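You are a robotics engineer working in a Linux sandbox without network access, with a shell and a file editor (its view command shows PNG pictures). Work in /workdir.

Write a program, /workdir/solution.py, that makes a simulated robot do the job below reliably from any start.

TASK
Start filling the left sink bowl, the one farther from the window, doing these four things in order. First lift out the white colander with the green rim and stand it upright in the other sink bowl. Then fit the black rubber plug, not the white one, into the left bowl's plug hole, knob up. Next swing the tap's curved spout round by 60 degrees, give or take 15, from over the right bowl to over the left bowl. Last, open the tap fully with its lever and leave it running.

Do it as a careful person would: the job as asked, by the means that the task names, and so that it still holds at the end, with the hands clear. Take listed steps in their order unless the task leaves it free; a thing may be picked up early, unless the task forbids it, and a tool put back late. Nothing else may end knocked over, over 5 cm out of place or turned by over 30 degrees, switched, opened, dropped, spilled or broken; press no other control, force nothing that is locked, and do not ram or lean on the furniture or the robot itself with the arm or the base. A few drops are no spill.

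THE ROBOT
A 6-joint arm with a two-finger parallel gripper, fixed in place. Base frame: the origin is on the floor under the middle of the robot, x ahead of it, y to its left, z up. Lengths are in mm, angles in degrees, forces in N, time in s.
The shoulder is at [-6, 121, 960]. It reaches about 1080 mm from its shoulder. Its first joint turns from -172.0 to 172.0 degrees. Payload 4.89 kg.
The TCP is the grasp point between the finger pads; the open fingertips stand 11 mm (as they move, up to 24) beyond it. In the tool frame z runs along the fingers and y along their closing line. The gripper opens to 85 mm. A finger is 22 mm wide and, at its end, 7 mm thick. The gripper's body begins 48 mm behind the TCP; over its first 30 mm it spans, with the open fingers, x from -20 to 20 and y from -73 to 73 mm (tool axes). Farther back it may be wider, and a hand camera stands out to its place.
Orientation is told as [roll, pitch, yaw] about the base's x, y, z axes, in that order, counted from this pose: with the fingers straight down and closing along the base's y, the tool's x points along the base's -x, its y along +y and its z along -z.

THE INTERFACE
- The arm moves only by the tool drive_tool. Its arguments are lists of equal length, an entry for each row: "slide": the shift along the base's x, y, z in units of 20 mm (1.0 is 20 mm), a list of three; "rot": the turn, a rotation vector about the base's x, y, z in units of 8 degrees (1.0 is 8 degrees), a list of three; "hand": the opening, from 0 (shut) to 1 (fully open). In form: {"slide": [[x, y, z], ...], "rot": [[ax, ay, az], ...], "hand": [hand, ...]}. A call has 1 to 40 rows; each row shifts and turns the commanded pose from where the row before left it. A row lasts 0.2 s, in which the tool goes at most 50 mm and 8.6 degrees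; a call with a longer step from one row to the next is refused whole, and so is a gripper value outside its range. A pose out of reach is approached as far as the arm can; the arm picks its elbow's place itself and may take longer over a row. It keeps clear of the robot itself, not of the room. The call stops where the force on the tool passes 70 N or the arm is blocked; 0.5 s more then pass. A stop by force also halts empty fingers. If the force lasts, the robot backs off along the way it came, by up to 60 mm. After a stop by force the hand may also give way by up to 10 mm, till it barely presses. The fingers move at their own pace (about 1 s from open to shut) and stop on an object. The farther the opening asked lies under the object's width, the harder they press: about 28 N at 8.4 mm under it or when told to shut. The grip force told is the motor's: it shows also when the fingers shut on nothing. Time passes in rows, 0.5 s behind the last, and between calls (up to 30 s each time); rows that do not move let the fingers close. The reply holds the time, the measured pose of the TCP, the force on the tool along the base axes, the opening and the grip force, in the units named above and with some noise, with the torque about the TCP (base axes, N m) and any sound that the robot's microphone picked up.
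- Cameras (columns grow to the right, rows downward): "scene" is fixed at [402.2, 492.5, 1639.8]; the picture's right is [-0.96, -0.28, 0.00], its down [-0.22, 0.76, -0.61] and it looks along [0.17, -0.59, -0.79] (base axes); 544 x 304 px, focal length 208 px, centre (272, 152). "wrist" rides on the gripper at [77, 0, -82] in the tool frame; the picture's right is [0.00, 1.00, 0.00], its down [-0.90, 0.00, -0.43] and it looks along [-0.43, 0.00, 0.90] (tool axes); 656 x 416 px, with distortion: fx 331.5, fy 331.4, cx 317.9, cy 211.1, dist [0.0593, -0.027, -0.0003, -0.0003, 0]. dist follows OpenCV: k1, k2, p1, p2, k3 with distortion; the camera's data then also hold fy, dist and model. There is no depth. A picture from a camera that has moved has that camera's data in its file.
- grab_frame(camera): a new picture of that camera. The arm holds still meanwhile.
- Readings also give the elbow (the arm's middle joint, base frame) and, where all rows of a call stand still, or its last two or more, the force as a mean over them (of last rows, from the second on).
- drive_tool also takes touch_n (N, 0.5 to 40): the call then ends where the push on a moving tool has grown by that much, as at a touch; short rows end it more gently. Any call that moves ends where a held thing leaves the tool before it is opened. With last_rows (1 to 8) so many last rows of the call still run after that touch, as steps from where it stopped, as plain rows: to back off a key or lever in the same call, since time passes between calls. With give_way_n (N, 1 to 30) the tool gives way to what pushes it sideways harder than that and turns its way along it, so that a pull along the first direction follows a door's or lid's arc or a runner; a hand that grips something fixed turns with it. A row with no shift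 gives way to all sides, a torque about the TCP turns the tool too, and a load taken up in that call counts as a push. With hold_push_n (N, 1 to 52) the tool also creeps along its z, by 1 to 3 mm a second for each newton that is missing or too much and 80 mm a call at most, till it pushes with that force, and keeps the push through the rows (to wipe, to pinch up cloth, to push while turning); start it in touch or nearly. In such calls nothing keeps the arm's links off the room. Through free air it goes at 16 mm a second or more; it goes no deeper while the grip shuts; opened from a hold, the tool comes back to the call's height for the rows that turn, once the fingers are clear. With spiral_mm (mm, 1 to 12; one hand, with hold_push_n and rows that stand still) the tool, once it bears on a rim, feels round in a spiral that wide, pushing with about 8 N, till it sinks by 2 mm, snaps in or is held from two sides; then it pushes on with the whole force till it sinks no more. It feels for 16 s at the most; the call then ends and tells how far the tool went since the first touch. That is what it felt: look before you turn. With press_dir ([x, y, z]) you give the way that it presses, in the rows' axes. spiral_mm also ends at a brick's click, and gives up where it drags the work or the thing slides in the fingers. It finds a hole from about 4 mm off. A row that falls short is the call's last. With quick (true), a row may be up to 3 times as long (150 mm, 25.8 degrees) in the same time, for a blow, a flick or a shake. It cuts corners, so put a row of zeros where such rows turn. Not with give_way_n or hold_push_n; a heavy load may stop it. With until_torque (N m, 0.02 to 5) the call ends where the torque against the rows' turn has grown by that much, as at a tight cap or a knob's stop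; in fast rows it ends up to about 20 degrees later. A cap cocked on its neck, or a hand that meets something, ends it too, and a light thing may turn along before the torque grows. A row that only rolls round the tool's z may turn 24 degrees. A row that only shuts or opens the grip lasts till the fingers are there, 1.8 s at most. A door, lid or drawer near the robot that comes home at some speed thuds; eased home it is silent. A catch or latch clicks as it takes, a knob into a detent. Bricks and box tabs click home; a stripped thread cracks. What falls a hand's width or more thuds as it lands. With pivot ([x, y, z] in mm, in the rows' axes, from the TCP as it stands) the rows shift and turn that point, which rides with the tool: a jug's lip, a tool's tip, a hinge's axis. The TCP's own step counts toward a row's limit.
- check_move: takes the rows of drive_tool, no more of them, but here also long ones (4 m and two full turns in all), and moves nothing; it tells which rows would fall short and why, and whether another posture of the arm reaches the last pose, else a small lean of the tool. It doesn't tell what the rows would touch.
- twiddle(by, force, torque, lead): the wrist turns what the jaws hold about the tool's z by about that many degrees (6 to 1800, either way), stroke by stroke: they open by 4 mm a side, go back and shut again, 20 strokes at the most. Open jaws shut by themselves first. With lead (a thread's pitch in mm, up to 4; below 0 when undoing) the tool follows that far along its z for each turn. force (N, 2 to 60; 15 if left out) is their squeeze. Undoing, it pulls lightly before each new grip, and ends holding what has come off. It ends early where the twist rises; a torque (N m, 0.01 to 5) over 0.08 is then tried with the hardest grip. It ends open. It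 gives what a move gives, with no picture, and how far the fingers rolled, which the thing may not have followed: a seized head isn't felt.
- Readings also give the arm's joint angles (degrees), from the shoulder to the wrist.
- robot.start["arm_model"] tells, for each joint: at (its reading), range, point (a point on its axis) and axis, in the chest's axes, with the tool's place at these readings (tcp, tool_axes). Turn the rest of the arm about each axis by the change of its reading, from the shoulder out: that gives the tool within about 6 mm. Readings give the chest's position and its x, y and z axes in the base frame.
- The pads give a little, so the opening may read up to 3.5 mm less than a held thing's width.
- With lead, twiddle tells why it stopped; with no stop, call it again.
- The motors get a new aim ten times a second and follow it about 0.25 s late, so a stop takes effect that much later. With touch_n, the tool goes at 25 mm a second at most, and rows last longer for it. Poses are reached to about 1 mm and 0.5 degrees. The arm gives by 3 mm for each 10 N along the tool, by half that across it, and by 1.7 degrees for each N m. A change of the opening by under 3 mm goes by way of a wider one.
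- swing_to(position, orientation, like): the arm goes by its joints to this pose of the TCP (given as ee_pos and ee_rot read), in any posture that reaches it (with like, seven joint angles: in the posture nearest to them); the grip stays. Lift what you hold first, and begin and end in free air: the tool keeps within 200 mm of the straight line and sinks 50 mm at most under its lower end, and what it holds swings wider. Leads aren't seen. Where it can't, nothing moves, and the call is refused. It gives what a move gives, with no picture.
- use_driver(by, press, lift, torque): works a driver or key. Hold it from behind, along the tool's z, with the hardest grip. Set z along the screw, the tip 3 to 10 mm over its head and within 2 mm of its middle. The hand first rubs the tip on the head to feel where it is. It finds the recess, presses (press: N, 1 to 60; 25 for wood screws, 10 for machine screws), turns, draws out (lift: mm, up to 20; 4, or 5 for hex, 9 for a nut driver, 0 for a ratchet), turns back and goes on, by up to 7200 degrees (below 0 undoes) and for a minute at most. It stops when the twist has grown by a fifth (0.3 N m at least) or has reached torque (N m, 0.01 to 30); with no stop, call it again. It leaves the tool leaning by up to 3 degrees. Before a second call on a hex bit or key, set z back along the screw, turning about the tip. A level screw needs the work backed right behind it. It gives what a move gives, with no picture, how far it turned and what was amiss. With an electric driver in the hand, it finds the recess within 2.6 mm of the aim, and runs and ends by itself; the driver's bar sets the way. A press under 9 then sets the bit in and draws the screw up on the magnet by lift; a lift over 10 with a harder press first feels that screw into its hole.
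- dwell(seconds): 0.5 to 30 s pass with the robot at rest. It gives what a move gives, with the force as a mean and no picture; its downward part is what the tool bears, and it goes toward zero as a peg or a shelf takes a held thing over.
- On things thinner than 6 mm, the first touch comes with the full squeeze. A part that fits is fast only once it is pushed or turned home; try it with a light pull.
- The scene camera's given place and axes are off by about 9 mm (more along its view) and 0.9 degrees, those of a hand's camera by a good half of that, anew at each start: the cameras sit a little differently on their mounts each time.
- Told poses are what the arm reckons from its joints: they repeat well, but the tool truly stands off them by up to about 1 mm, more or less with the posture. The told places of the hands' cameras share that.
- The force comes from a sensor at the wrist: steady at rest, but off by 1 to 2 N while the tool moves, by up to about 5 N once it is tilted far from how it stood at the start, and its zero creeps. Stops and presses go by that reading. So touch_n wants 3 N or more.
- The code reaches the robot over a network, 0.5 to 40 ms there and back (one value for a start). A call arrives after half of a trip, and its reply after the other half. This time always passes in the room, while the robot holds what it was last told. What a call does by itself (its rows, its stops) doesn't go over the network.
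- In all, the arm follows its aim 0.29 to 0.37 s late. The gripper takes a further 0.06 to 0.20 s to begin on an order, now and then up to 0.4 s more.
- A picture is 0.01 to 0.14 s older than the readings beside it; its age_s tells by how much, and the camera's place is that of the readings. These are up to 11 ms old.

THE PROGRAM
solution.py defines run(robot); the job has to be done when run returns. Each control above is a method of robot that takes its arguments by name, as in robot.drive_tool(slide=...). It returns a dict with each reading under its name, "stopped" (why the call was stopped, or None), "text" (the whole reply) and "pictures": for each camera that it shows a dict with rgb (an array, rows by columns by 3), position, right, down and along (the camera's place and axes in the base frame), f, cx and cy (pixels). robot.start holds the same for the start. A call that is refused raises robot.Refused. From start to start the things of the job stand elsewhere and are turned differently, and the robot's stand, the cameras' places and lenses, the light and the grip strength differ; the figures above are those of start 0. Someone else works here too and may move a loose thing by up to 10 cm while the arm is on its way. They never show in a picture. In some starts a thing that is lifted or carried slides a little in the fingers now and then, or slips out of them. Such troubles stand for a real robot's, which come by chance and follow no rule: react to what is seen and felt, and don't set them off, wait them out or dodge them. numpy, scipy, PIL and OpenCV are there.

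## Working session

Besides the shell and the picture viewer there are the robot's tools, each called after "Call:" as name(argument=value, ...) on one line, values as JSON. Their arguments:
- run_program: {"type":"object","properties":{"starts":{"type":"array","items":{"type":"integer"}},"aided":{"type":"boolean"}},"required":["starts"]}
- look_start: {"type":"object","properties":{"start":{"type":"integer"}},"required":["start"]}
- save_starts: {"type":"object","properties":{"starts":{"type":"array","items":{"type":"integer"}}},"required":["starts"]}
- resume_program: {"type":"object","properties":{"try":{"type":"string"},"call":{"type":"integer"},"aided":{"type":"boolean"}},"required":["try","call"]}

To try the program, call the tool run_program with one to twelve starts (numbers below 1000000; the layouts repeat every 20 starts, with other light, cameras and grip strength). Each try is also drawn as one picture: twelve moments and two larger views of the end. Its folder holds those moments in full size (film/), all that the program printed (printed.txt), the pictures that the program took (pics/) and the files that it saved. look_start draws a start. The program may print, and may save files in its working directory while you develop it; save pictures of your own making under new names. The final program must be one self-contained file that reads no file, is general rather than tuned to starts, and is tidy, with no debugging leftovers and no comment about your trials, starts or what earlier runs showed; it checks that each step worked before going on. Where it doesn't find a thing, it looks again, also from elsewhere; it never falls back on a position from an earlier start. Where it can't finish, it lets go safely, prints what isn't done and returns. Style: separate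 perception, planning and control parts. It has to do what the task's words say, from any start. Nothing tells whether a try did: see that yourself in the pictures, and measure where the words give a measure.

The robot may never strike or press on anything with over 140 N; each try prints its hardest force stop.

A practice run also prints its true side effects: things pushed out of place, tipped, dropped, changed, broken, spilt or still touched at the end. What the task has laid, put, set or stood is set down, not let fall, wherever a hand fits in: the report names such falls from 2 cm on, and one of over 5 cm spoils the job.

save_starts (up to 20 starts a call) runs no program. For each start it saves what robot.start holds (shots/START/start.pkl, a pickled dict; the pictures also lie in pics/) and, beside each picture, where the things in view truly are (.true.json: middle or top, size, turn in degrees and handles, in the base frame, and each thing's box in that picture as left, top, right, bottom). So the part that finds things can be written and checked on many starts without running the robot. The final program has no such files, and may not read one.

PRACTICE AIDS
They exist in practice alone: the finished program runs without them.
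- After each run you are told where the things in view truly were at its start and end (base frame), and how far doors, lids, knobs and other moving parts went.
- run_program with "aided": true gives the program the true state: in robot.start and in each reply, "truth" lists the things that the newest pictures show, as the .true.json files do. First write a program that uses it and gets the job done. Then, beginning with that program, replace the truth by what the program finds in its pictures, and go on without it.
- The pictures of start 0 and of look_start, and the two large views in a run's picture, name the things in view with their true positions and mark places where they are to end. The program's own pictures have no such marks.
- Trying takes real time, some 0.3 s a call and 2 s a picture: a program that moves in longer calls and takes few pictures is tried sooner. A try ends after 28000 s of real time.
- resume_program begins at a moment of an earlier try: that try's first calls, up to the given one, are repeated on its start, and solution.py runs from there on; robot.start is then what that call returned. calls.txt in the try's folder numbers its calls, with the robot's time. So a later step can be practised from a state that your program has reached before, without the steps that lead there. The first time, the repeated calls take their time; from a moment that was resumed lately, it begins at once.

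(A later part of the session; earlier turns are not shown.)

View /workdir/dev/m_scene0.png

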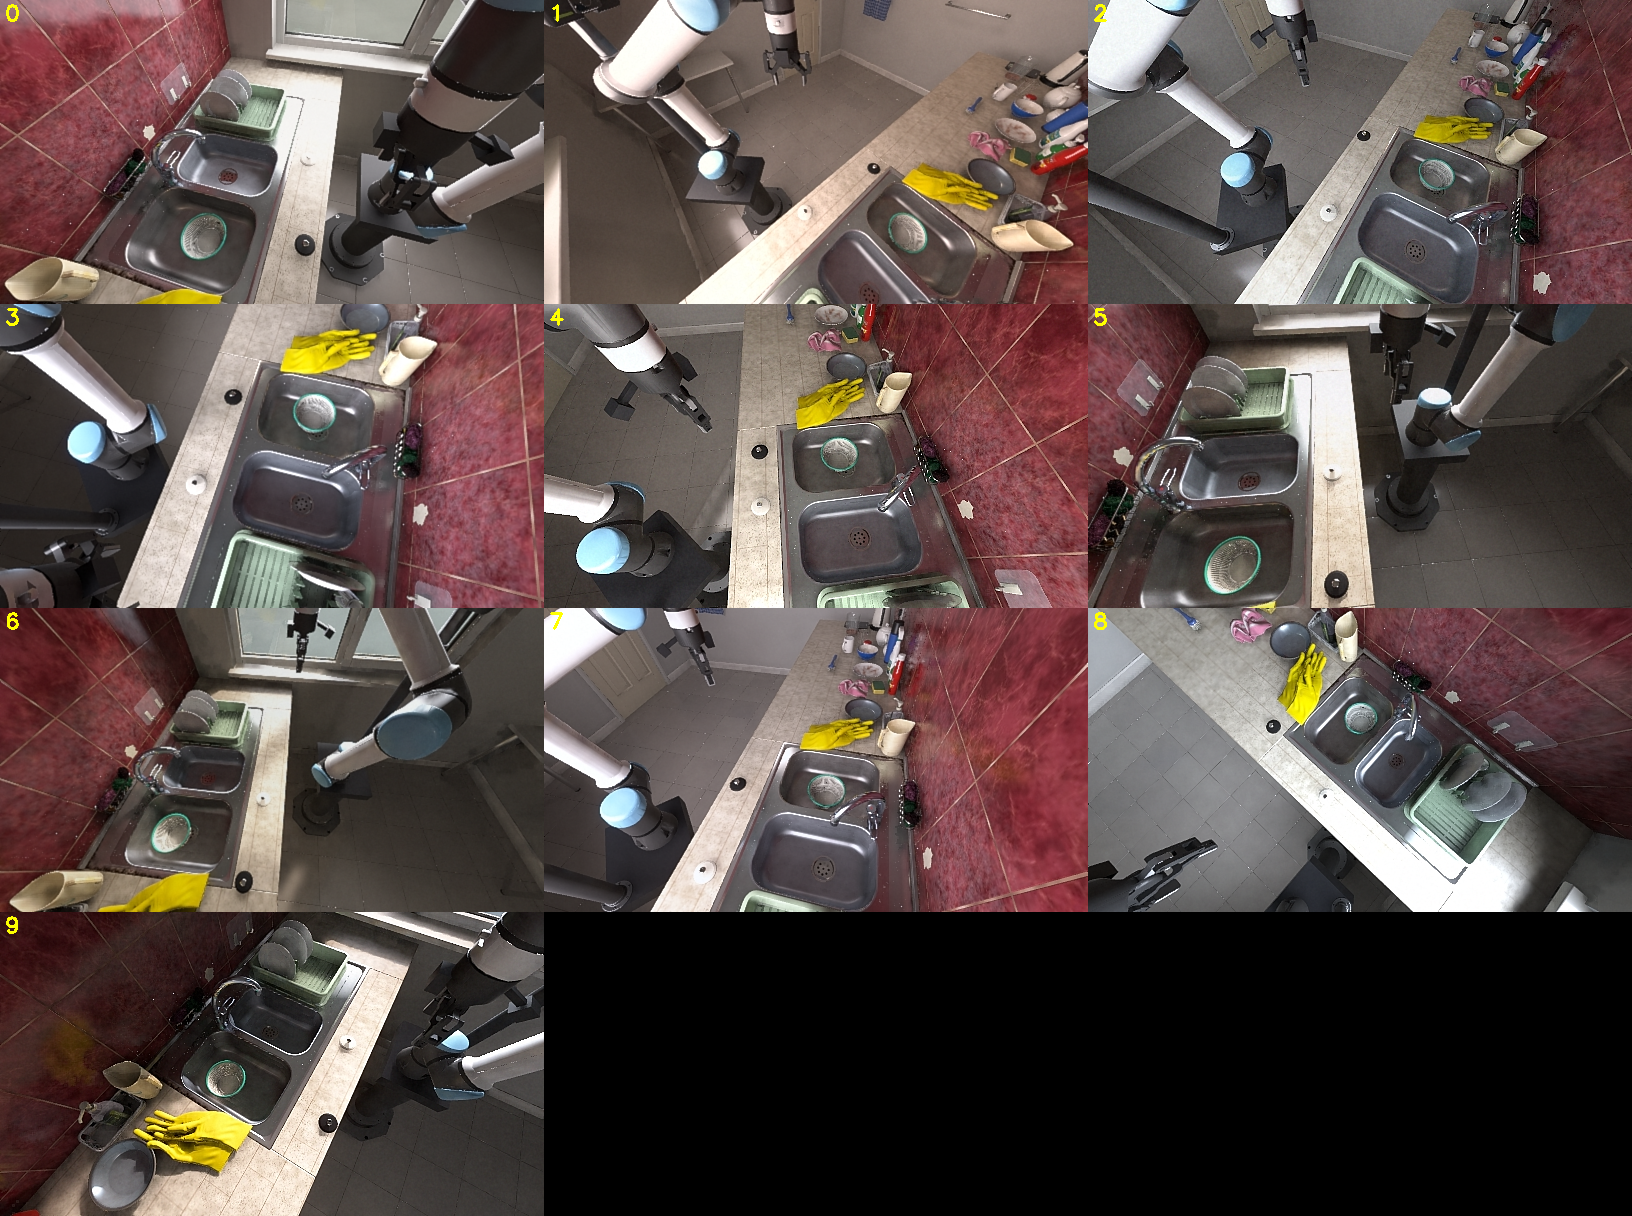

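View /workdir/dev/m_wrist0.png

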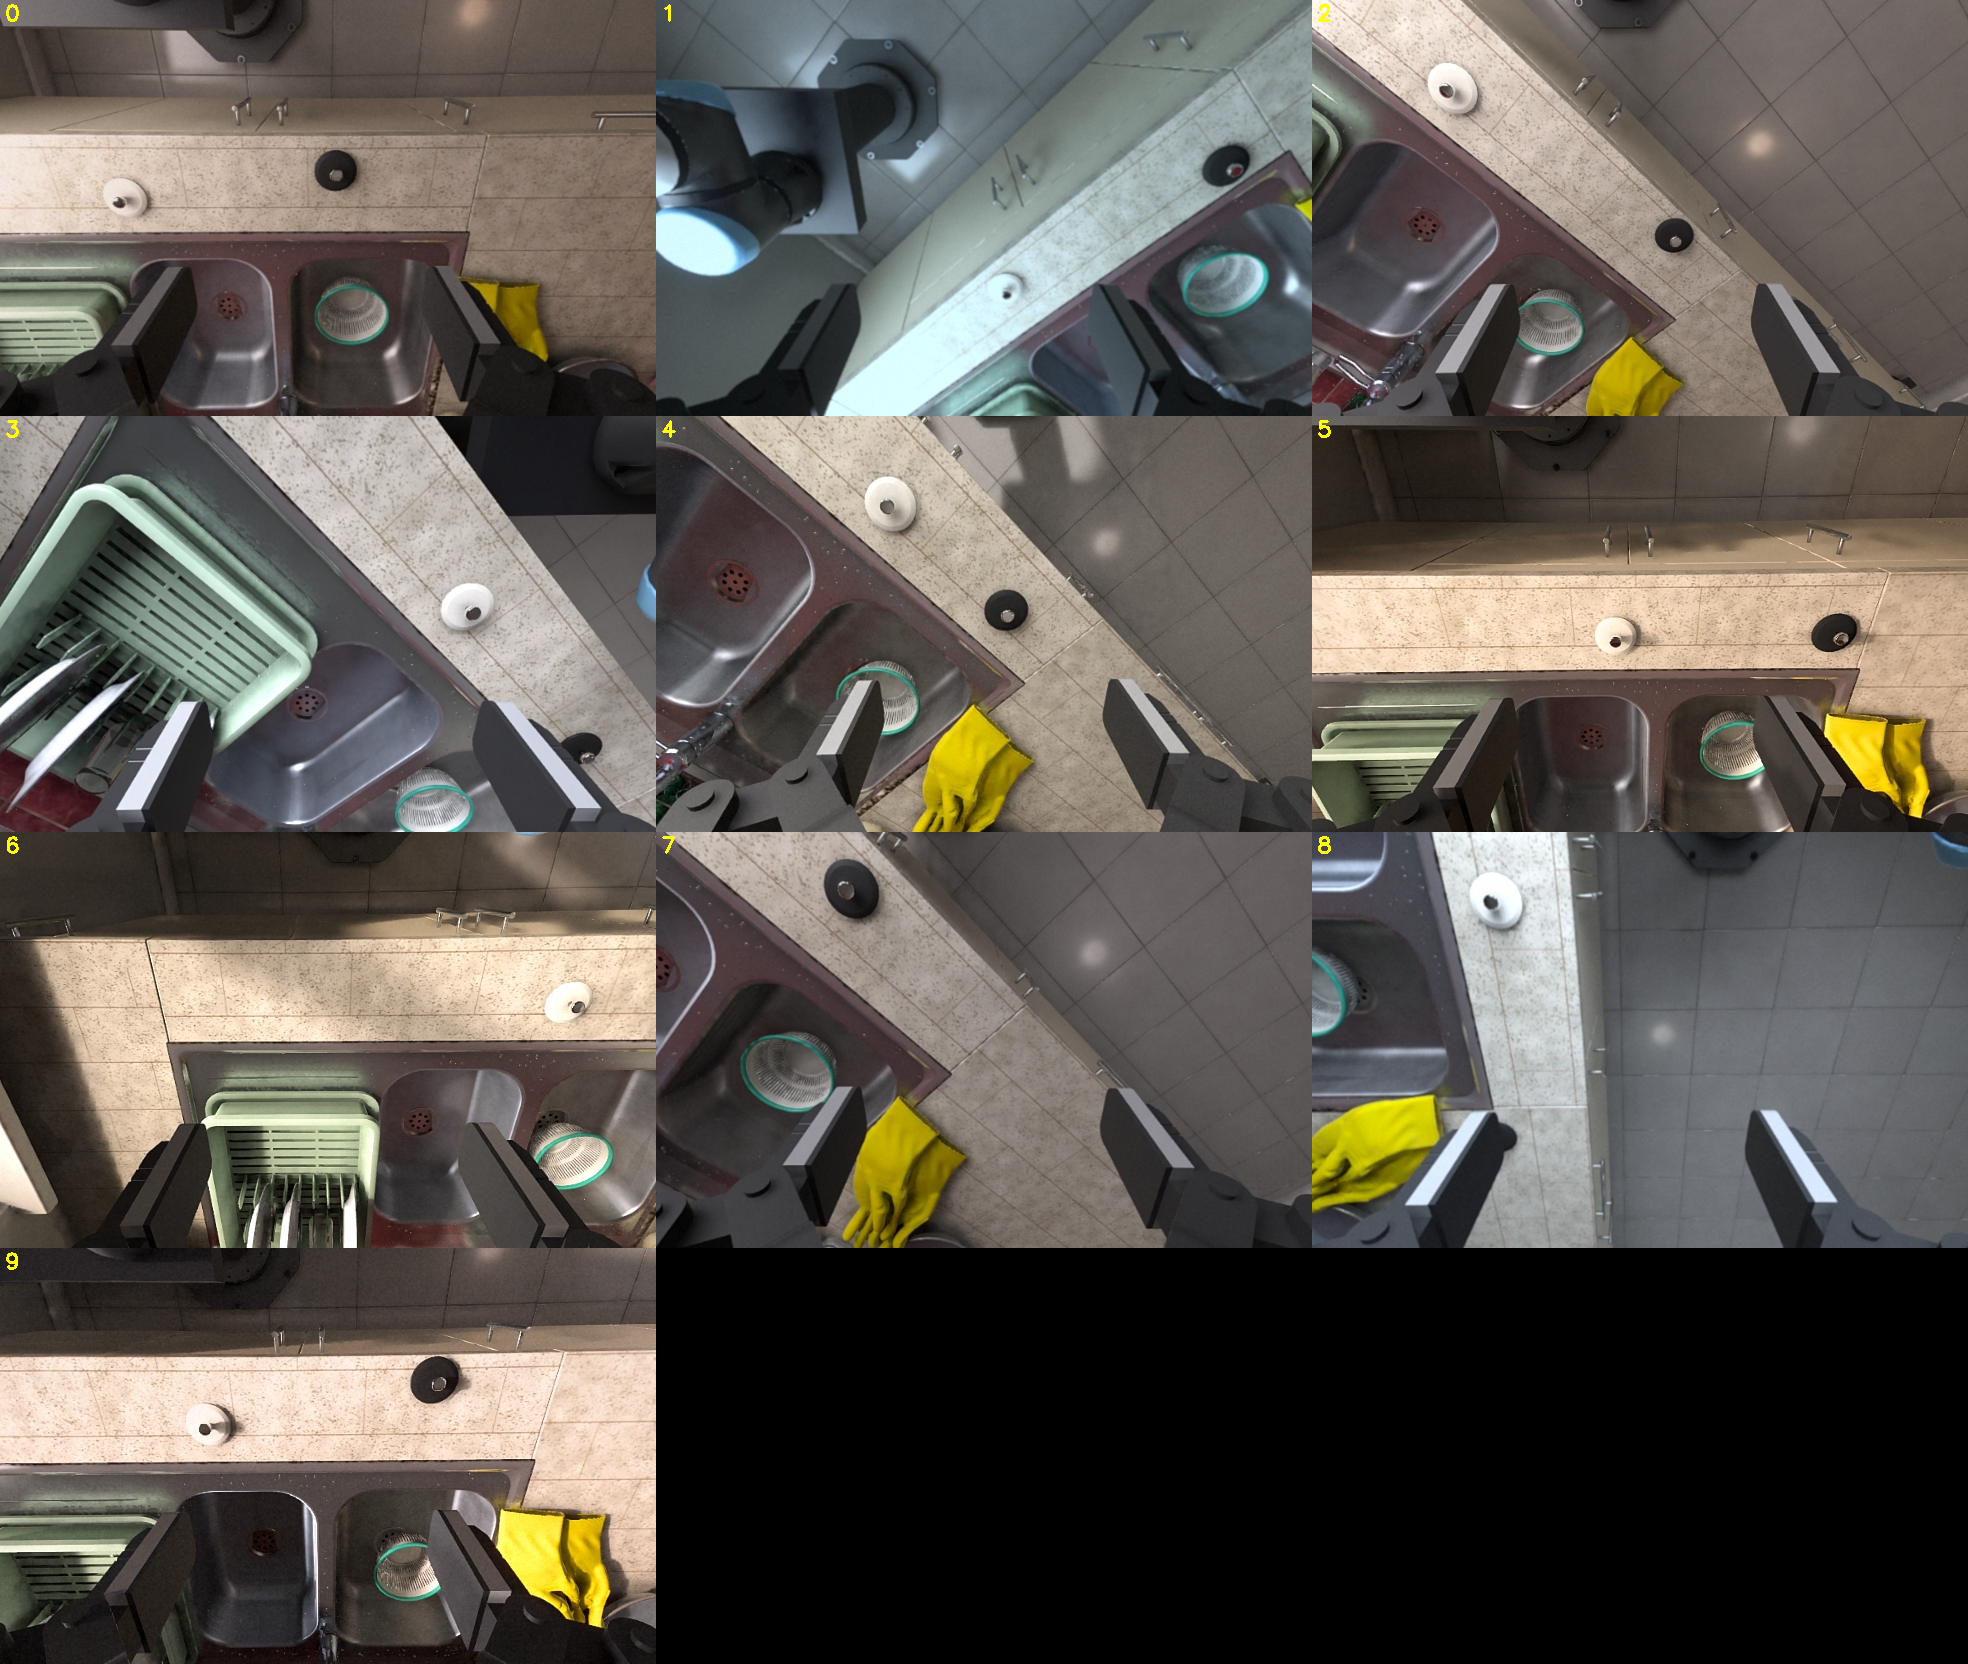

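View /workdir/dev/m_scene1.png

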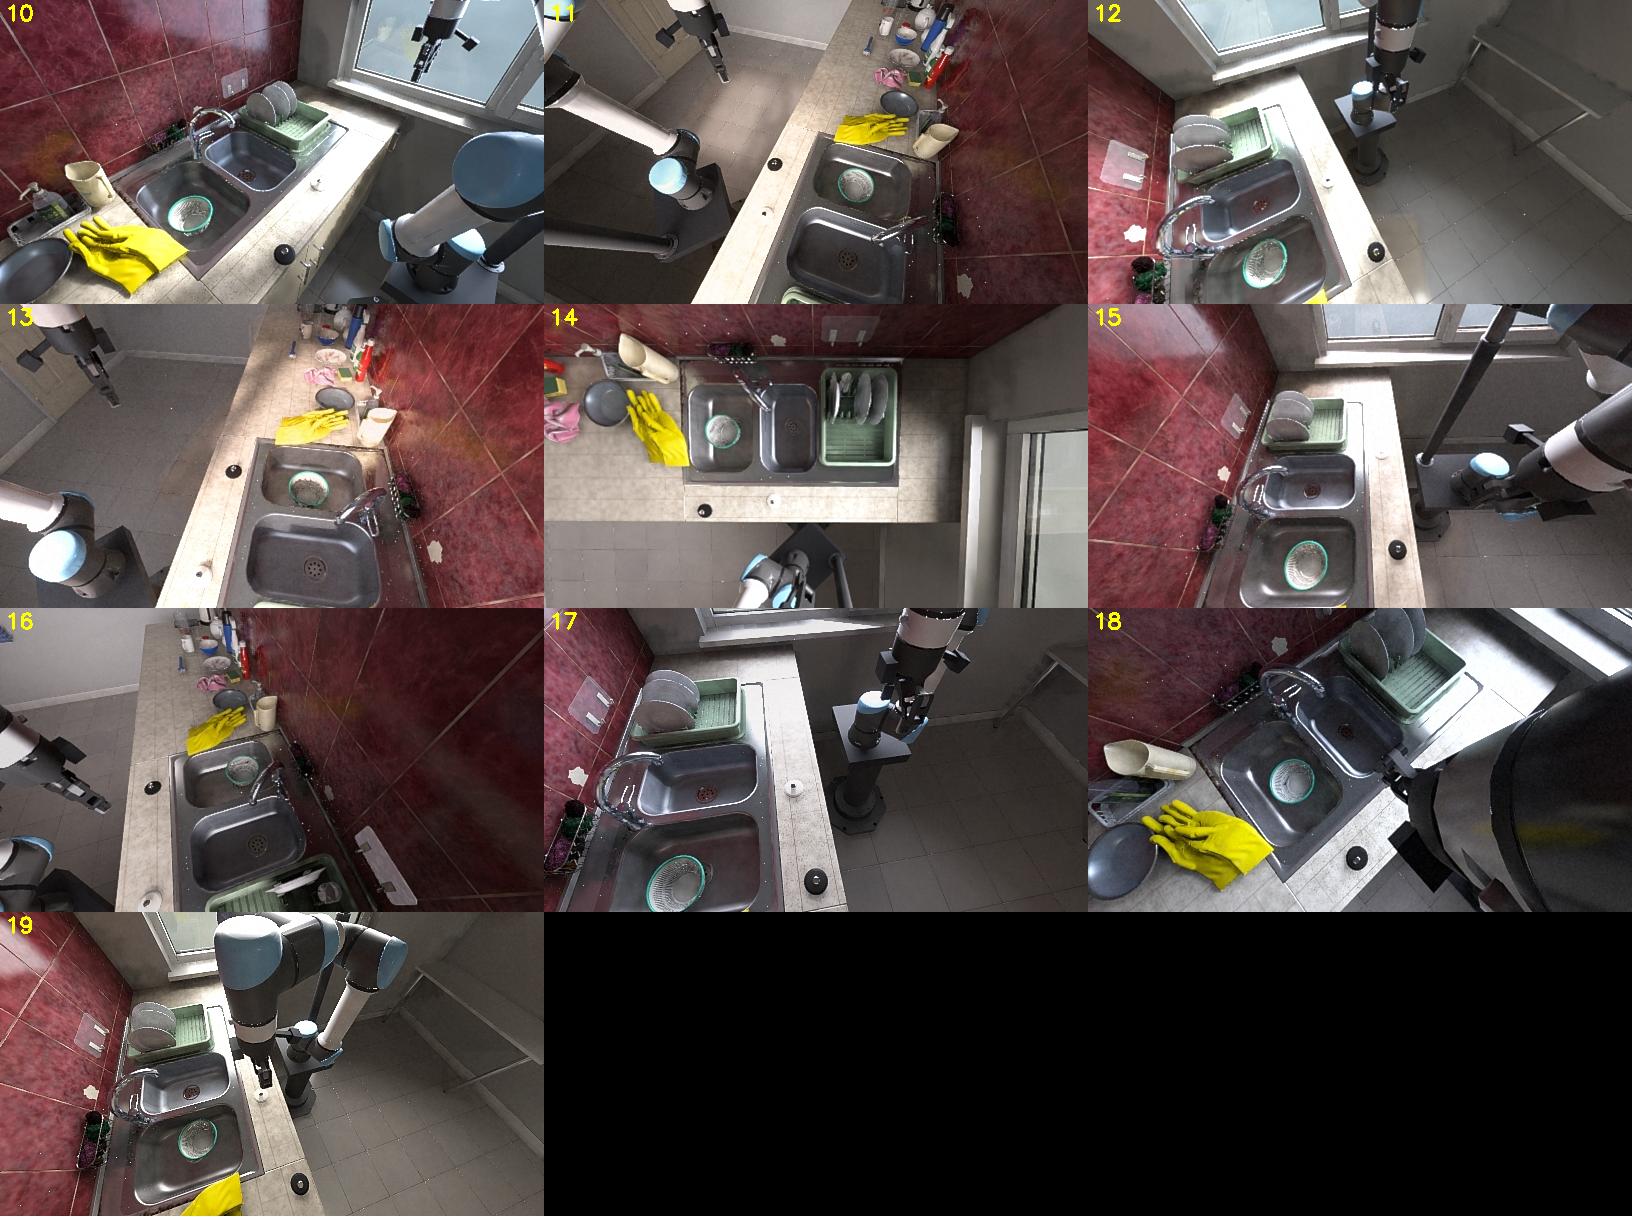

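View /workdir/dev/m_wrist1.png

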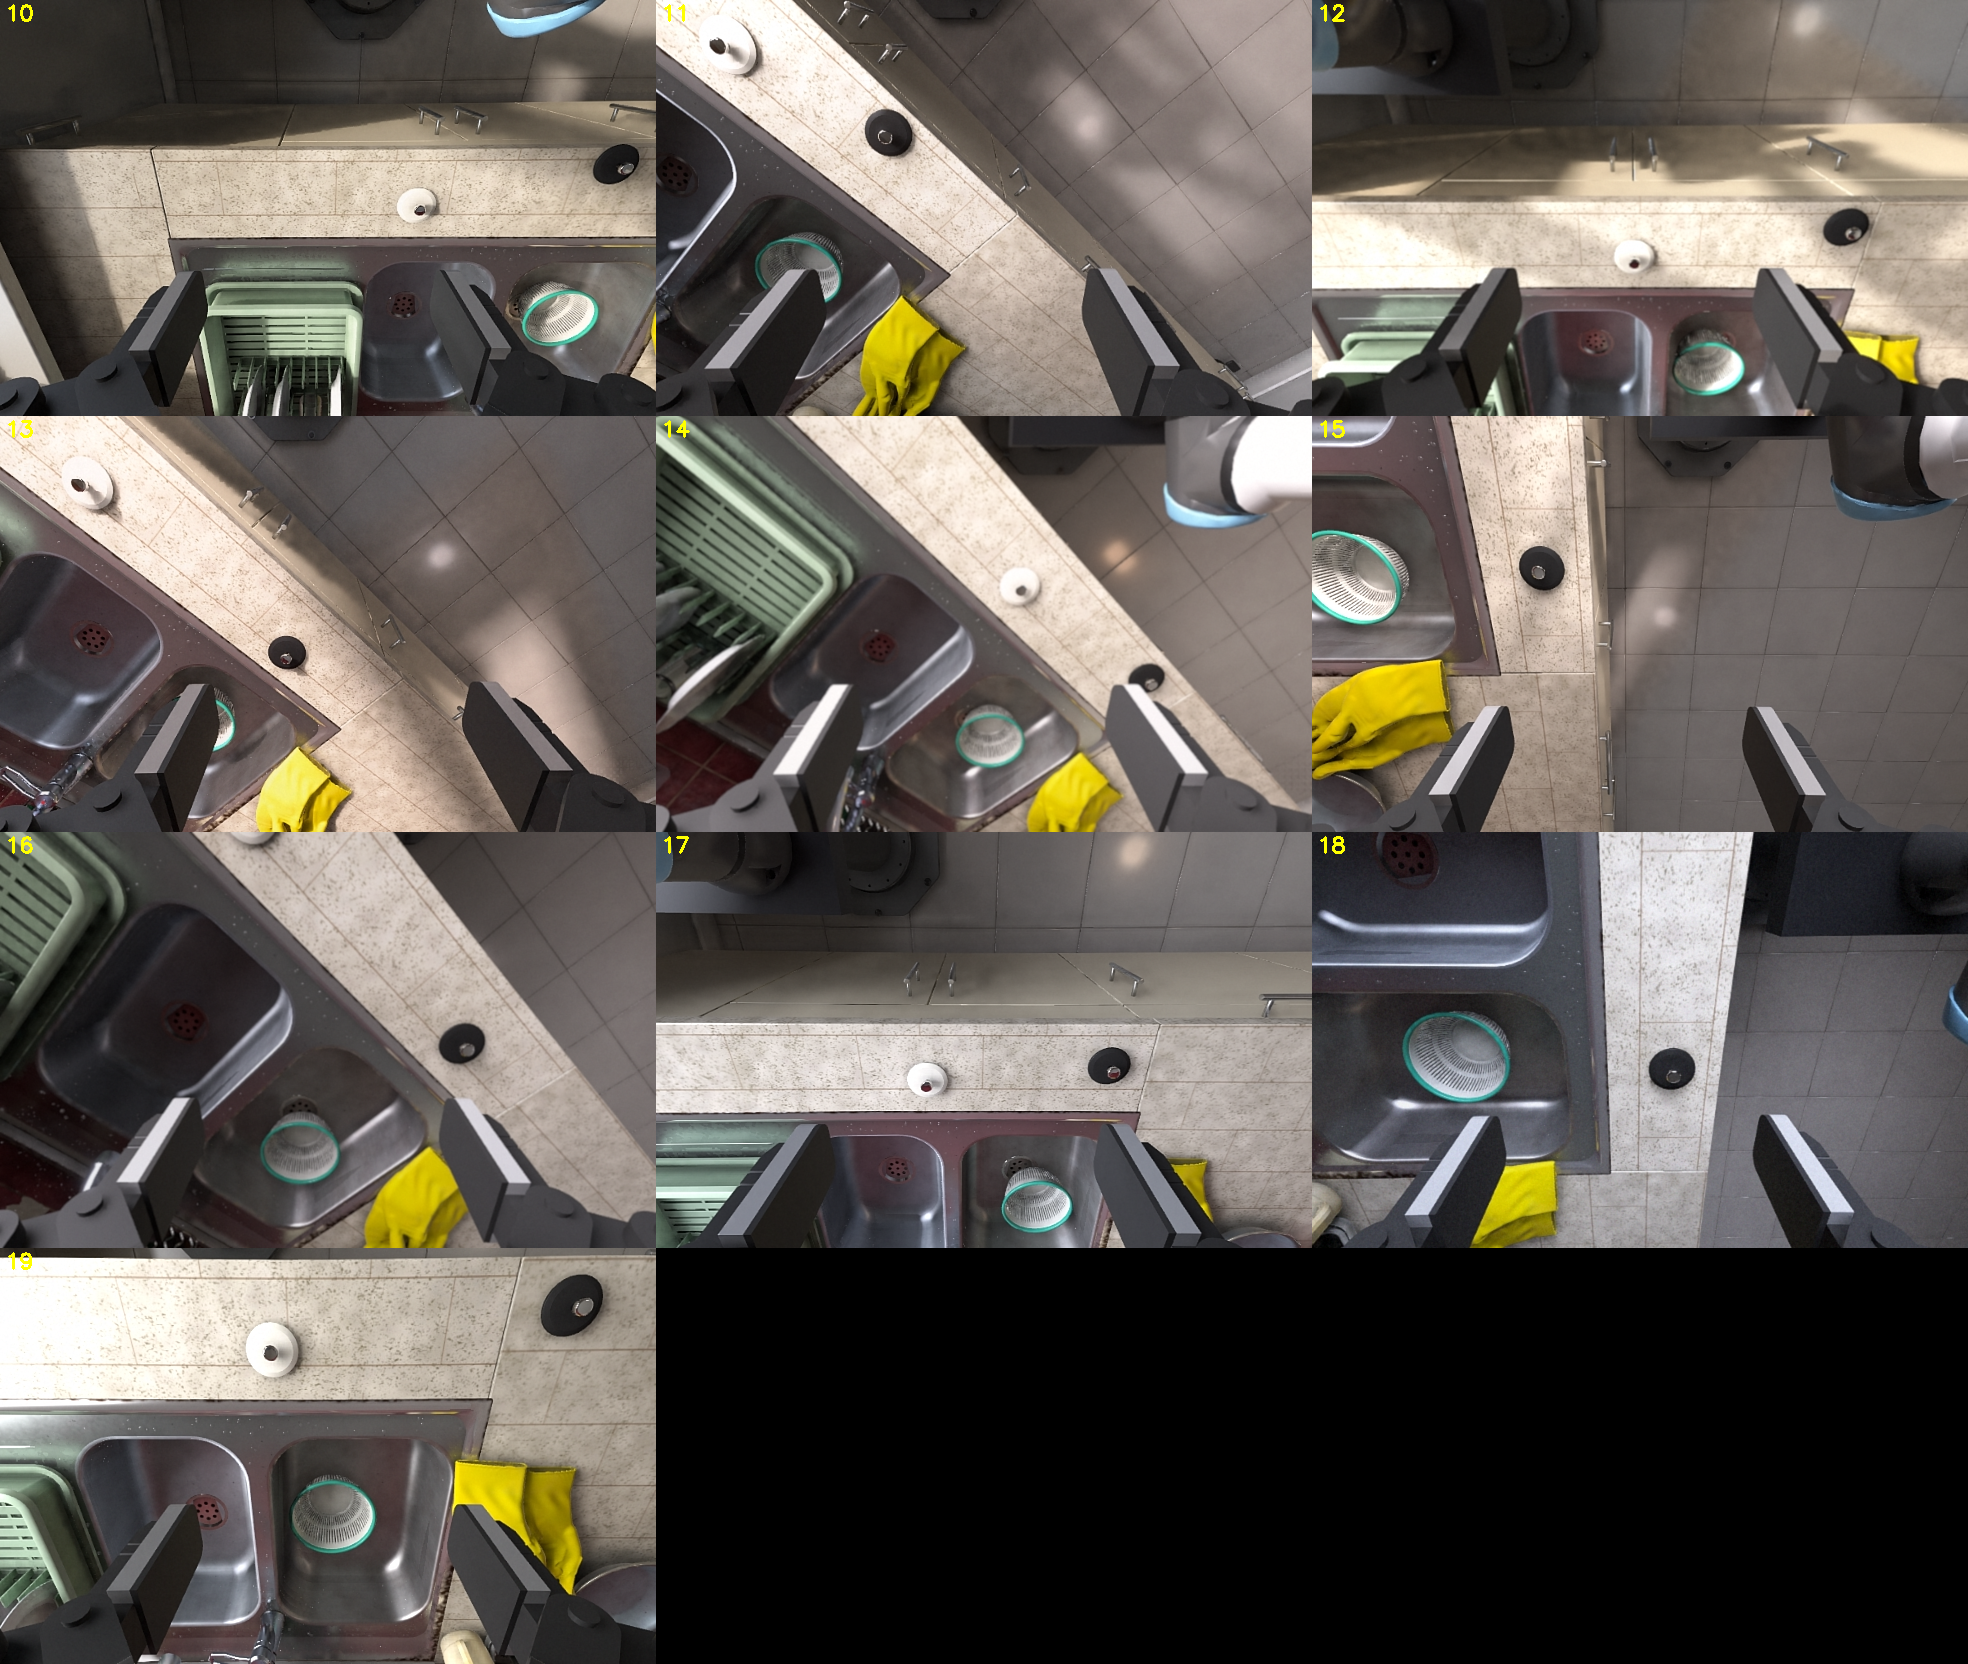

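```bash
cd /workdir; cat > dev/tr.py <<'E'
import json,pickle,numpy as np
def truth(s):
    T={}
    for c in('scene','wrist'):
        for t in json.load(open(f'/workdir/shots/{s}/pics/000_{c}.true.json'))['things']: T[t['name']]=t
    return T
def start(s): return pickle.load(open(f'/workdir/shots/{s}/start.pkl','rb'))
if __name__=='__main__':
  for n in ['colander','right sink bowl','sink plug','left plug hole','tap spout','tap lever']:
    print(n)
    for s in range(20):
        t=dict(truth(s).get(n,{}));t.pop('box',0);t.pop('name',0)
        print(s,list(t.values()))
  for s in range(20):
    d=start(s);p=d['pictures'];print(s,d['ee_pos'],d['ee_rot'],d['chest position'],p['scene']['position'],p['scene']['along'],p['scene']['f'],p['wrist']['f'],p['wrist']['position'],list(truth(s).keys()).__len__())
E
python3 dev/tr.py
```

```text
colander
0 [[724.0, 350.0, 797.0], [161.0, 157.0, 85.0], -90.0, 0, [755.0, 840.0]]
1 [[264.0, 901.0, 797.0], [161.0, 157.0, 85.0], -45.0, 0, [755.0, 840.0]]
2 [[872.0, -166.0, 797.0], [161.0, 157.0, 85.0], -37.0, 0, [755.0, 840.0]]
3 [[769.0, -197.0, 797.0], [161.0, 157.0, 85.0], 127.0, 0, [755.0, 840.0]]
4 [[806.0, -308.0, 797.0], [161.0, 157.0, 85.0], 18.0, 0, [755.0, 840.0]]
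5 [[781.0, 486.0, 797.0], [161.0, 157.0, 85.0], -59.0, 0, [755.0, 840.0]]
6 [[860.0, 425.0, 797.0], [161.0, 157.0, 85.0], -92.0, 0, [755.0, 840.0]]
7 [[724.0, -229.0, 797.0], [161.0, 157.0, 85.0], -135.0, 0, [755.0, 840.0]]
8 [[439.0, -896.0, 797.0], [161.0, 157.0, 85.0], -11.0, 0, [755.0, 840.0]]
9 [[733.0, 490.0, 797.0], [161.0, 157.0, 85.0], -56.0, 0, [755.0, 840.0]]
10 [[833.0, 391.0, 797.0], [161.0, 157.0, 85.0], -17.0, 0, [755.0, 840.0]]
11 [[724.0, -300.0, 797.0], [161.0, 157.0, 85.0], -135.0, 0, [755.0, 840.0]]
12 [[761.0, 522.0, 797.0], [161.0, 157.0, 85.0], -108.0, 0, [755.0, 840.0]]
13 [[827.0, -203.0, 797.0], [161.0, 157.0, 85.0], -85.0, 0, [755.0, 840.0]]
14 [[795.0, -239.0, 797.0], [161.0, 157.0, 85.0], -123.0, 0, [755.0, 840.0]]
15 [[385.0, -731.0, 797.0], [161.0, 157.0, 85.0], 39.0, 0, [755.0, 840.0]]
16 [[844.0, -281.0, 797.0], [161.0, 157.0, 85.0], 35.0, 0, [755.0, 840.0]]
17 [[800.0, 495.0, 797.0], [161.0, 157.0, 85.0], -178.0, 0, [755.0, 840.0]]
18 [[350.0, -724.0, 797.0], [161.0, 157.0, 85.0], -180.0, 0, [755.0, 840.0]]
19 [[675.0, 323.0, 797.0], [161.0, 157.0, 85.0], -17.0, 0, [755.0, 840.0]]
right sink bowl
0 [[737.0, 54.0, 755.0], [180.0, 320.0], -90.0]
1 [[482.0, 701.0, 755.0], [180.0, 320.0], -45.0]
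2 [[630.0, -412.0, 755.0], [180.0, 320.0], -135.0]
3 [[524.0, -447.0, 755.0], [180.0, 320.0], -135.0]
4 [[559.0, -553.0, 755.0], [180.0, 320.0], -135.0]
5 [[787.0, 154.0, 755.0], [180.0, 320.0], -90.0]
6 [[787.0, 104.0, 755.0], [180.0, 320.0], -90.0]
7 [[524.0, -447.0, 755.0], [180.0, 320.0], -135.0]
8 [[154.0, -837.0, 755.0], [180.0, 320.0], 180.0]
9 [[687.0, 154.0, 755.0], [180.0, 320.0], -90.0]
10 [[837.0, 54.0, 755.0], [180.0, 320.0], -90.0]
11 [[524.0, -518.0, 755.0], [180.0, 320.0], -135.0]
12 [[737.0, 254.0, 755.0], [180.0, 320.0], -90.0]
13 [[630.0, -412.0, 755.0], [180.0, 320.0], -135.0]
14 [[559.0, -482.0, 755.0], [180.0, 320.0], -135.0]
15 [[54.0, -737.0, 755.0], [180.0, 320.0], 180.0]
16 [[559.0, -483.0, 755.0], [180.0, 320.0], -135.0]
17 [[737.0, 154.0, 755.0], [180.0, 320.0], -90.0]
18 [[54.0, -737.0, 755.0], [180.0, 320.0], 180.0]
19 [[687.0, 54.0, 755.0], [180.0, 320.0], -90.0]
sink plug
0 [[365.0, 303.0, 913.0], [68.0, 66.0, 27.0], -128.0, 0, [900.0, 927.0], [[365.0, 303.0, 922.0]]]
1 [[-17.0, 769.0, 913.0], [68.0, 66.0, 27.0], -136.0, 0, [900.0, 927.0], [[-17.0, 769.0, 922.0]]]
2 [[593.0, 100.0, 913.0], [68.0, 66.0, 27.0], -3.0, 0, [900.0, 927.0], [[593.0, 100.0, 922.0]]]
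3 [[264.0, -245.0, 913.0], [68.0, 66.0, 27.0], -135.0, 0, [900.0, 927.0], [[264.0, -245.0, 922.0]]]
4 [[426.0, -225.0, 913.0], [68.0, 66.0, 27.0], -135.0, 0, [900.0, 927.0], [[426.0, -225.0, 922.0]]]
5 [[460.0, 227.0, 913.0], [68.0, 66.0, 27.0], -90.0, 0, [900.0, 927.0], [[460.0, 227.0, 922.0]]]
6 [[487.0, 562.0, 913.0], [68.0, 66.0, 27.0], -116.0, 0, [900.0, 927.0], [[487.0, 562.0, 922.0]]]
7 [[408.0, -42.0, 913.0], [68.0, 66.0, 27.0], 139.0, 0, [900.0, 927.0], [[408.0, -42.0, 922.0]]]
8 [[297.0, -510.0, 913.0], [68.0, 66.0, 27.0], 180.0, 0, [900.0, 927.0], [[297.0, -510.0, 922.0]]]
9 [[360.0, 119.0, 913.0], [68.0, 66.0, 27.0], -90.0, 0, [900.0, 927.0], [[360.0, 119.0, 922.0]]]
10 [[438.0, 317.0, 913.0], [68.0, 66.0, 27.0], -179.0, 0, [900.0, 927.0], [[438.0, 317.0, 922.0]]]
11 [[426.0, -75.0, 913.0], [68.0, 66.0, 27.0], -133.0, 0, [900.0, 927.0], [[426.0, -75.0, 922.0]]]
12 [[353.0, 687.0, 913.0], [68.0, 66.0, 27.0], -29.0, 0, [900.0, 927.0], [[353.0, 687.0, 922.0]]]
13 [[606.0, 12.0, 913.0], [68.0, 66.0, 27.0], 97.0, 0, [900.0, 927.0], [[606.0, 12.0, 922.0]]]
14 [[566.0, 54.0, 913.0], [68.0, 66.0, 27.0], -39.0, 0, [900.0, 927.0], [[566.0, 54.0, 922.0]]]
15 [[344.0, -383.0, 913.0], [68.0, 66.0, 27.0], -116.0, 0, [900.0, 927.0], [[344.0, -383.0, 922.0]]]
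16 [[262.0, -318.0, 913.0], [68.0, 66.0, 27.0], -135.0, 0, [900.0, 927.0], [[262.0, -318.0, 922.0]]]
17 [[383.0, 565.0, 913.0], [68.0, 66.0, 27.0], 74.0, 0, [900.0, 927.0], [[383.0, 565.0, 922.0]]]
18 [[-36.0, -410.0, 913.0], [68.0, 66.0, 27.0], 180.0, 0, [900.0, 927.0], [[-36.0, -410.0, 922.0]]]
19 [[360.0, 238.0, 913.0], [68.0, 66.0, 27.0], -90.0, 0, [900.0, 927.0], [[360.0, 238.0, 922.0]]]
left plug hole
0 [[767.0, 363.0, 749.0], [72.0, 72.0], -90.0]
1 [[285.0, 940.0, 749.0], [72.0, 72.0], -45.0]
2 [[869.0, -214.0, 749.0], [72.0, 72.0], -135.0]
3 [[763.0, -250.0, 749.0], [72.0, 72.0], -135.0]
4 [[799.0, -356.0, 749.0], [72.0, 72.0], -135.0]
5 [[817.0, 463.0, 749.0], [72.0, 72.0], -90.0]
6 [[817.0, 413.0, 749.0], [72.0, 72.0], -90.0]
7 [[763.0, -250.0, 749.0], [72.0, 72.0], -135.0]
8 [[463.0, -867.0, 749.0], [72.0, 72.0], 180.0]
9 [[717.0, 463.0, 749.0], [72.0, 72.0], -90.0]
10 [[867.0, 363.0, 749.0], [72.0, 72.0], -90.0]
11 [[763.0, -321.0, 749.0], [72.0, 72.0], -135.0]
12 [[767.0, 563.0, 749.0], [72.0, 72.0], -90.0]
13 [[869.0, -214.0, 749.0], [72.0, 72.0], -135.0]
14 []
15 [[363.0, -767.0, 749.0], [72.0, 72.0], 180.0]
16 [[799.0, -285.0, 749.0], [72.0, 72.0], -135.0]
17 [[767.0, 463.0, 749.0], [72.0, 72.0], -90.0]
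18 [[363.0, -767.0, 749.0], [72.0, 72.0], 180.0]
19 [[717.0, 363.0, 749.0], [72.0, 72.0], -90.0]
tap spout
0 [[859.0, 158.0, 1091.0], [[821.0, 130.0, 1133.0]], 'turns', [0.0, 0.0, 1.0], [921.0, 206.0, 985.0], 62.0, [0.0, 62.0]]
1 [[495.0, 861.0, 1091.0], [[488.0, 815.0, 1133.0]], 'turns', [0.0, 0.0, 1.0], [505.0, 939.0, 985.0], 62.0, [0.0, 62.0]]
2 [[790.0, -424.0, 1091.0], [[744.0, -418.0, 1133.0]], 'turns', [0.0, 0.0, 1.0], [868.0, -435.0, 985.0], 62.0, [0.0, 62.0]]
3 [[684.0, -459.0, 1091.0], [[638.0, -453.0, 1133.0]], 'turns', [0.0, 0.0, 1.0], [762.0, -470.0, 985.0], 62.0, [0.0, 62.0]]
4 [[719.0, -566.0, 1091.0], [[673.0, -559.0, 1133.0]], 'turns', [0.0, 0.0, 1.0], [797.0, -576.0, 985.0], 62.0, [0.0, 62.0]]
5 [[909.0, 258.0, 1091.0], [[872.0, 230.0, 1133.0]], 'turns', [0.0, 0.0, 1.0], [971.0, 306.0, 985.0], 62.0, [0.0, 62.0]]
6 [[909.0, 209.0, 1091.0], [[871.0, 180.0, 1133.0]], 'turns', [0.0, 0.0, 1.0], [971.0, 256.0, 985.0], 62.0, [0.0, 62.0]]
7 [[684.0, -459.0, 1091.0], [[638.0, -453.0, 1133.0]], 'turns', [0.0, 0.0, 1.0], [762.0, -470.0, 985.0], 62.0, [0.0, 62.0]]
8 [[259.0, -959.0, 1091.0], [[230.0, -921.0, 1133.0]], 'turns', [0.0, 0.0, 1.0], [306.0, -1021.0, 985.0], 62.0, [0.0, 62.0]]
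9 [[809.0, 258.0, 1091.0], [[772.0, 230.0, 1133.0]], 'turns', [0.0, 0.0, 1.0], [871.0, 306.0, 985.0], 62.0, [0.0, 62.0]]
10 [[959.0, 158.0, 1091.0], [[921.0, 130.0, 1133.0]], 'turns', [0.0, 0.0, 1.0], [1021.0, 206.0, 985.0], 62.0, [0.0, 62.0]]
11 [[684.0, -530.0, 1091.0], [[638.0, -524.0, 1133.0]], 'turns', [0.0, 0.0, 1.0], [762.0, -541.0, 985.0], 62.0, [0.0, 62.0]]
12 [[859.0, 359.0, 1091.0], [[821.0, 330.0, 1133.0]], 'turns', [0.0, 0.0, 1.0], [921.0, 406.0, 985.0], 62.0, [0.0, 62.0]]
13 [[790.0, -424.0, 1091.0], [[744.0, -418.0, 1133.0]], 'turns', [0.0, 0.0, 1.0], [868.0, -435.0, 985.0], 62.0, [0.0, 62.0]]
14 [[719.0, -495.0, 1091.0], [[673.0, -489.0, 1133.0]], 'turns', [0.0, 0.0, 1.0], [797.0, -505.0, 985.0], 62.0, [0.0, 62.0]]
15 [[158.0, -859.0, 1091.0], [[130.0, -822.0, 1133.0]], 'turns', [0.0, 0.0, 1.0], [206.0, -921.0, 985.0], 62.0, [0.0, 62.0]]
16 [[719.0, -495.0, 1091.0], [[673.0, -489.0, 1133.0]], 'turns', [0.0, 0.0, 1.0], [797.0, -506.0, 985.0], 62.0, [0.0, 62.0]]
17 [[859.0, 259.0, 1091.0], [[821.0, 230.0, 1133.0]], 'turns', [0.0, 0.0, 1.0], [921.0, 306.0, 985.0], 62.0, [0.0, 62.0]]
18 [[159.0, -859.0, 1091.0], [[130.0, -821.0, 1133.0]], 'turns', [0.0, 0.0, 1.0], [206.0, -921.0, 985.0], 62.0, [0.0, 62.0]]
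19 [[809.0, 158.0, 1091.0], [[771.0, 130.0, 1133.0]], 'turns', [0.0, 0.0, 1.0], [871.0, 206.0, 985.0], 62.0, [0.0, 62.0]]
tap lever
0 [[898.0, 185.0, 994.0], [[910.0, 115.0, 981.0]], 'turns', [-0.95, -0.11, -0.28], [897.0, 199.0, 989.0], -0.0, [0.0, 28.0]]
1 [[504.0, 907.0, 994.0], [[562.0, 866.0, 981.0]], 'turns', [-0.59, -0.76, -0.28], [493.0, 917.0, 989.0], -0.0, [0.0, 28.0]]
2 [[836.0, -433.0, 994.0], [[796.0, -491.0, 981.0]], 'turns', [-0.76, 0.59, -0.28], [846.0, -423.0, 989.0], -0.0, [0.0, 28.0]]
3 [[730.0, -469.0, 994.0], [[690.0, -526.0, 981.0]], 'turns', [-0.76, 0.59, -0.28], [740.0, -458.0, 989.0], -0.0, [0.0, 28.0]]
4 [[765.0, -575.0, 994.0], [[725.0, -633.0, 981.0]], 'turns', [-0.76, 0.59, -0.28], [776.0, -564.0, 989.0], -0.0, [0.0, 28.0]]
5 [[948.0, 285.0, 994.0], [[960.0, 215.0, 981.0]], 'turns', [-0.95, -0.11, -0.28], [947.0, 299.0, 989.0], -0.0, [0.0, 28.0]]
6 [[948.0, 235.0, 994.0], [[960.0, 165.0, 981.0]], 'turns', [-0.95, -0.11, -0.28], [947.0, 249.0, 989.0], -0.0, [0.0, 28.0]]
7 [[730.0, -469.0, 994.0], [[690.0, -526.0, 981.0]], 'turns', [-0.76, 0.59, -0.28], [740.0, -458.0, 989.0], -0.0, [0.0, 28.0]]
8 [[285.0, -998.0, 994.0], [[215.0, -1010.0, 981.0]], 'turns', [-0.11, 0.95, -0.28], [299.0, -997.0, 989.0], -0.0, [0.0, 28.0]]
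9 [[848.0, 285.0, 994.0], [[860.0, 215.0, 981.0]], 'turns', [-0.95, -0.11, -0.28], [847.0, 299.0, 989.0], -0.0, [0.0, 28.0]]
10 [[998.0, 185.0, 994.0], [[1010.0, 115.0, 981.0]], 'turns', [-0.95, -0.11, -0.28], [997.0, 199.0, 989.0], -0.0, [0.0, 28.0]]
11 [[730.0, -539.0, 994.0], [[690.0, -597.0, 981.0]], 'turns', [-0.76, 0.59, -0.28], [740.0, -529.0, 989.0], -0.0, [0.0, 28.0]]
12 [[898.0, 385.0, 994.0], [[910.0, 315.0, 981.0]], 'turns', [-0.95, -0.11, -0.28], [897.0, 399.0, 989.0], -0.0, [0.0, 28.0]]
13 [[836.0, -433.0, 994.0], [[796.0, -491.0, 981.0]], 'turns', [-0.76, 0.59, -0.28], [846.0, -423.0, 989.0], -0.0, [0.0, 28.0]]
14 [[765.0, -504.0, 994.0], [[725.0, -562.0, 981.0]], 'turns', [-0.76, 0.59, -0.28], [776.0, -494.0, 989.0], -0.0, [0.0, 28.0]]
15 [[184.0, -898.0, 994.0], [[115.0, -910.0, 981.0]], 'turns', [-0.11, 0.95, -0.28], [199.0, -898.0, 989.0], -0.0, [0.0, 28.0]]
16 [[765.0, -504.0, 994.0], [[725.0, -562.0, 981.0]], 'turns', [-0.76, 0.59, -0.28], [775.0, -494.0, 989.0], -0.0, [0.0, 28.0]]
17 [[898.0, 285.0, 994.0], [[910.0, 215.0, 981.0]], 'turns', [-0.95, -0.11, -0.28], [897.0, 299.0, 989.0], -0.0, [0.0, 28.0]]
18 [[185.0, -898.0, 994.0], [[115.0, -910.0, 981.0]], 'turns', [-0.11, 0.95, -0.28], [199.0, -897.0, 989.0], -0.0, [0.0, 28.0]]
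19 [[848.0, 185.0, 994.0], [[860.0, 115.0, 981.0]], 'turns', [-0.95, -0.11, -0.28], [847.0, 199.0, 989.0], -0.0, [0.0, 28.0]]
0 [278.1, 270.5, 1318.3] [0.0, 0.0, 0.0] [0.0, -0.0, 959.8] [ 402.2  492.5 1639.8] [ 0.171  -0.5884 -0.7903] 208.0 331.5 [ 202.   270.2 1399.1] 6
1 [-97.1, 375.0, 1329.2] [0.0, 0.0, 0.0] [0.1, -0.1, 960.1] [ 392.8  499.5 1639.4] [-0.5678 -0.0322 -0.8225] 163.0 331.5 [-173.   374.8 1410.3] 6
2 [386.9, 26.8, 1327.4] [0.0, 0.0, 0.0] [-0.0, -0.0, 960.0] [ 402.1 -492.8 1639.5] [ 0.1629  0.5624 -0.8106] 195.1 331.5 [ 310.7   27.4 1408.3] 6
3 [166.5, -434.5, 1243.1] [-0.1, -0.1, 0.0] [-0.0, -0.1, 959.8] [ 401.9 -496.6 1637.7] [ 0.152   0.2657 -0.952 ] 228.5 331.5 [  89.3 -433.4 1323.8] 8
4 [461.5, -107.3, 1283.4] [0.0, 0.1, -0.1] [-0.0, -0.1, 960.0] [ 404.8 -496.3 1638.6] [ 0.3711  0.2929 -0.8812] 210.0 331.5 [ 384.3 -106.4 1364.6] 6
5 [296.5, 249.0, 1298.5] [0.2, 0.0, 0.0] [0.0, 0.1, 960.0] [ 399.4  643.  1639.2] [-0.0477 -0.5463 -0.8362] 233.7 331.5 [ 219.8  247.9 1378.9] 6
6 [363.6, -135.9, 1332.6] [0.0, -0.1, 0.1] [0.0, -0.1, 960.0] [ 400.8  493.  1639.1] [ 0.0612 -0.5435 -0.8372] 164.0 331.5 [ 286.9 -136.9 1413.2] 6
7 [470.2, 117.9, 1284.9] [0.0, 0.0, 0.0] [-0.1, -0.0, 960.0] [ 404.6 -643.1 1640.2] [ 0.361   0.5443 -0.7573] 218.4 331.5 [ 393.4  117.3 1365.8] 6
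8 [355.0, -335.5, 1310.6] [0.0, 0.0, 0.0] [0.1, -0.1, 960.1] [ 221.3 -651.4 1637.2] [ 0.0992 -0.1097 -0.989 ] 163.0 331.5 [ 277.1 -335.8 1391.2] 6
9 [261.5, 286.9, 1303.9] [0.0, 0.0, -0.1] [-0.0, 0.1, 960.0] [ 402.7  645.3 1637.7] [ 0.2084 -0.3554 -0.9112] 208.7 331.5 [ 183.8  287.9 1384.8] 6
10 [346.3, -175.2, 1348.3] [0.0, 0.0, 0.0] [-0.0, -0.0, 960.0] [ 226.3  642.6 1641.6] [ 0.4942 -0.5783 -0.6491] 249.9 331.5 [ 270.3 -174.6 1429. ] 6
11 [385.9, 41.0, 1313.4] [0.0, -0.1, 0.0] [0.1, 0.0, 960.0] [ 403. -494. 1639.] [ 0.239   0.4663 -0.8517] 186.2 331.5 [ 308.    40.3 1393.9] 6
12 [173.4, 347.3, 1292.6] [0.0, 0.0, 0.0] [-0.0, -0.1, 960.1] [ 397.1  644.4 1638.8] [-0.2242 -0.44   -0.8696] 168.2 331.5 [  97.2  346.9 1373.2] 6
13 [380.3, 77.1, 1339.6] [0.0, 0.0, 0.0] [-0.0, 0.0, 960.1] [ 404.8 -493.7 1639.8] [ 0.3775  0.4899 -0.7858] 227.3 331.5 [ 304.4   76.6 1420.1] 6
14 [268.9, -279.4, 1363.7] [0.0, 0.0, 0.0] [-0.1, 0.0, 960.0] [ 399.7 -499.8 1637. ] [-0.0207  0.0175 -0.9996] 163.0 331.5 [ 191.9 -280.1 1444.3] 5
15 [296.9, -249.8, 1314.6] [0.0, 0.0, 0.0] [-0.1, 0.0, 960.0] [ 393.4 -499.9 1638.9] [-0.5147  0.006  -0.8574] 184.2 331.5 [ 219.7 -250.3 1395.6] 6
16 [408.9, -240.2, 1275.6] [0.0, 0.0, 0.0] [0.0, 0.1, 959.8] [ 407.  -646.5 1639.7] [ 0.5442  0.2747 -0.7927] 197.4 331.5 [ 332.6 -240.9 1356.4] 6
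17 [190.2, 338.0, 1306.4] [-0.1, 0.0, 0.0] [0.2, -0.1, 960.0] [ 398.8  643.2 1639.1] [-0.0944 -0.5274 -0.8443] 234.5 331.5 [ 114.1  338.3 1387.4] 6
18 [167.4, -444.0, 1243.0] [0.0, 0.0, 0.0] [-0.1, -0.1, 959.8] [ 218.  -502.2 1477.5] [-0.1578 -0.1724 -0.9723] 173.6 331.5 [  91.4 -443.7 1323.5] 6
19 [367.2, 300.2, 1272.0] [0.0, 0.0, 0.0] [-0.1, -0.1, 960.1] [ 398.   493.8 1638.8] [-0.1529 -0.4819 -0.8628] 168.1 331.5 [ 290.9  301.  1352.6] 6
```

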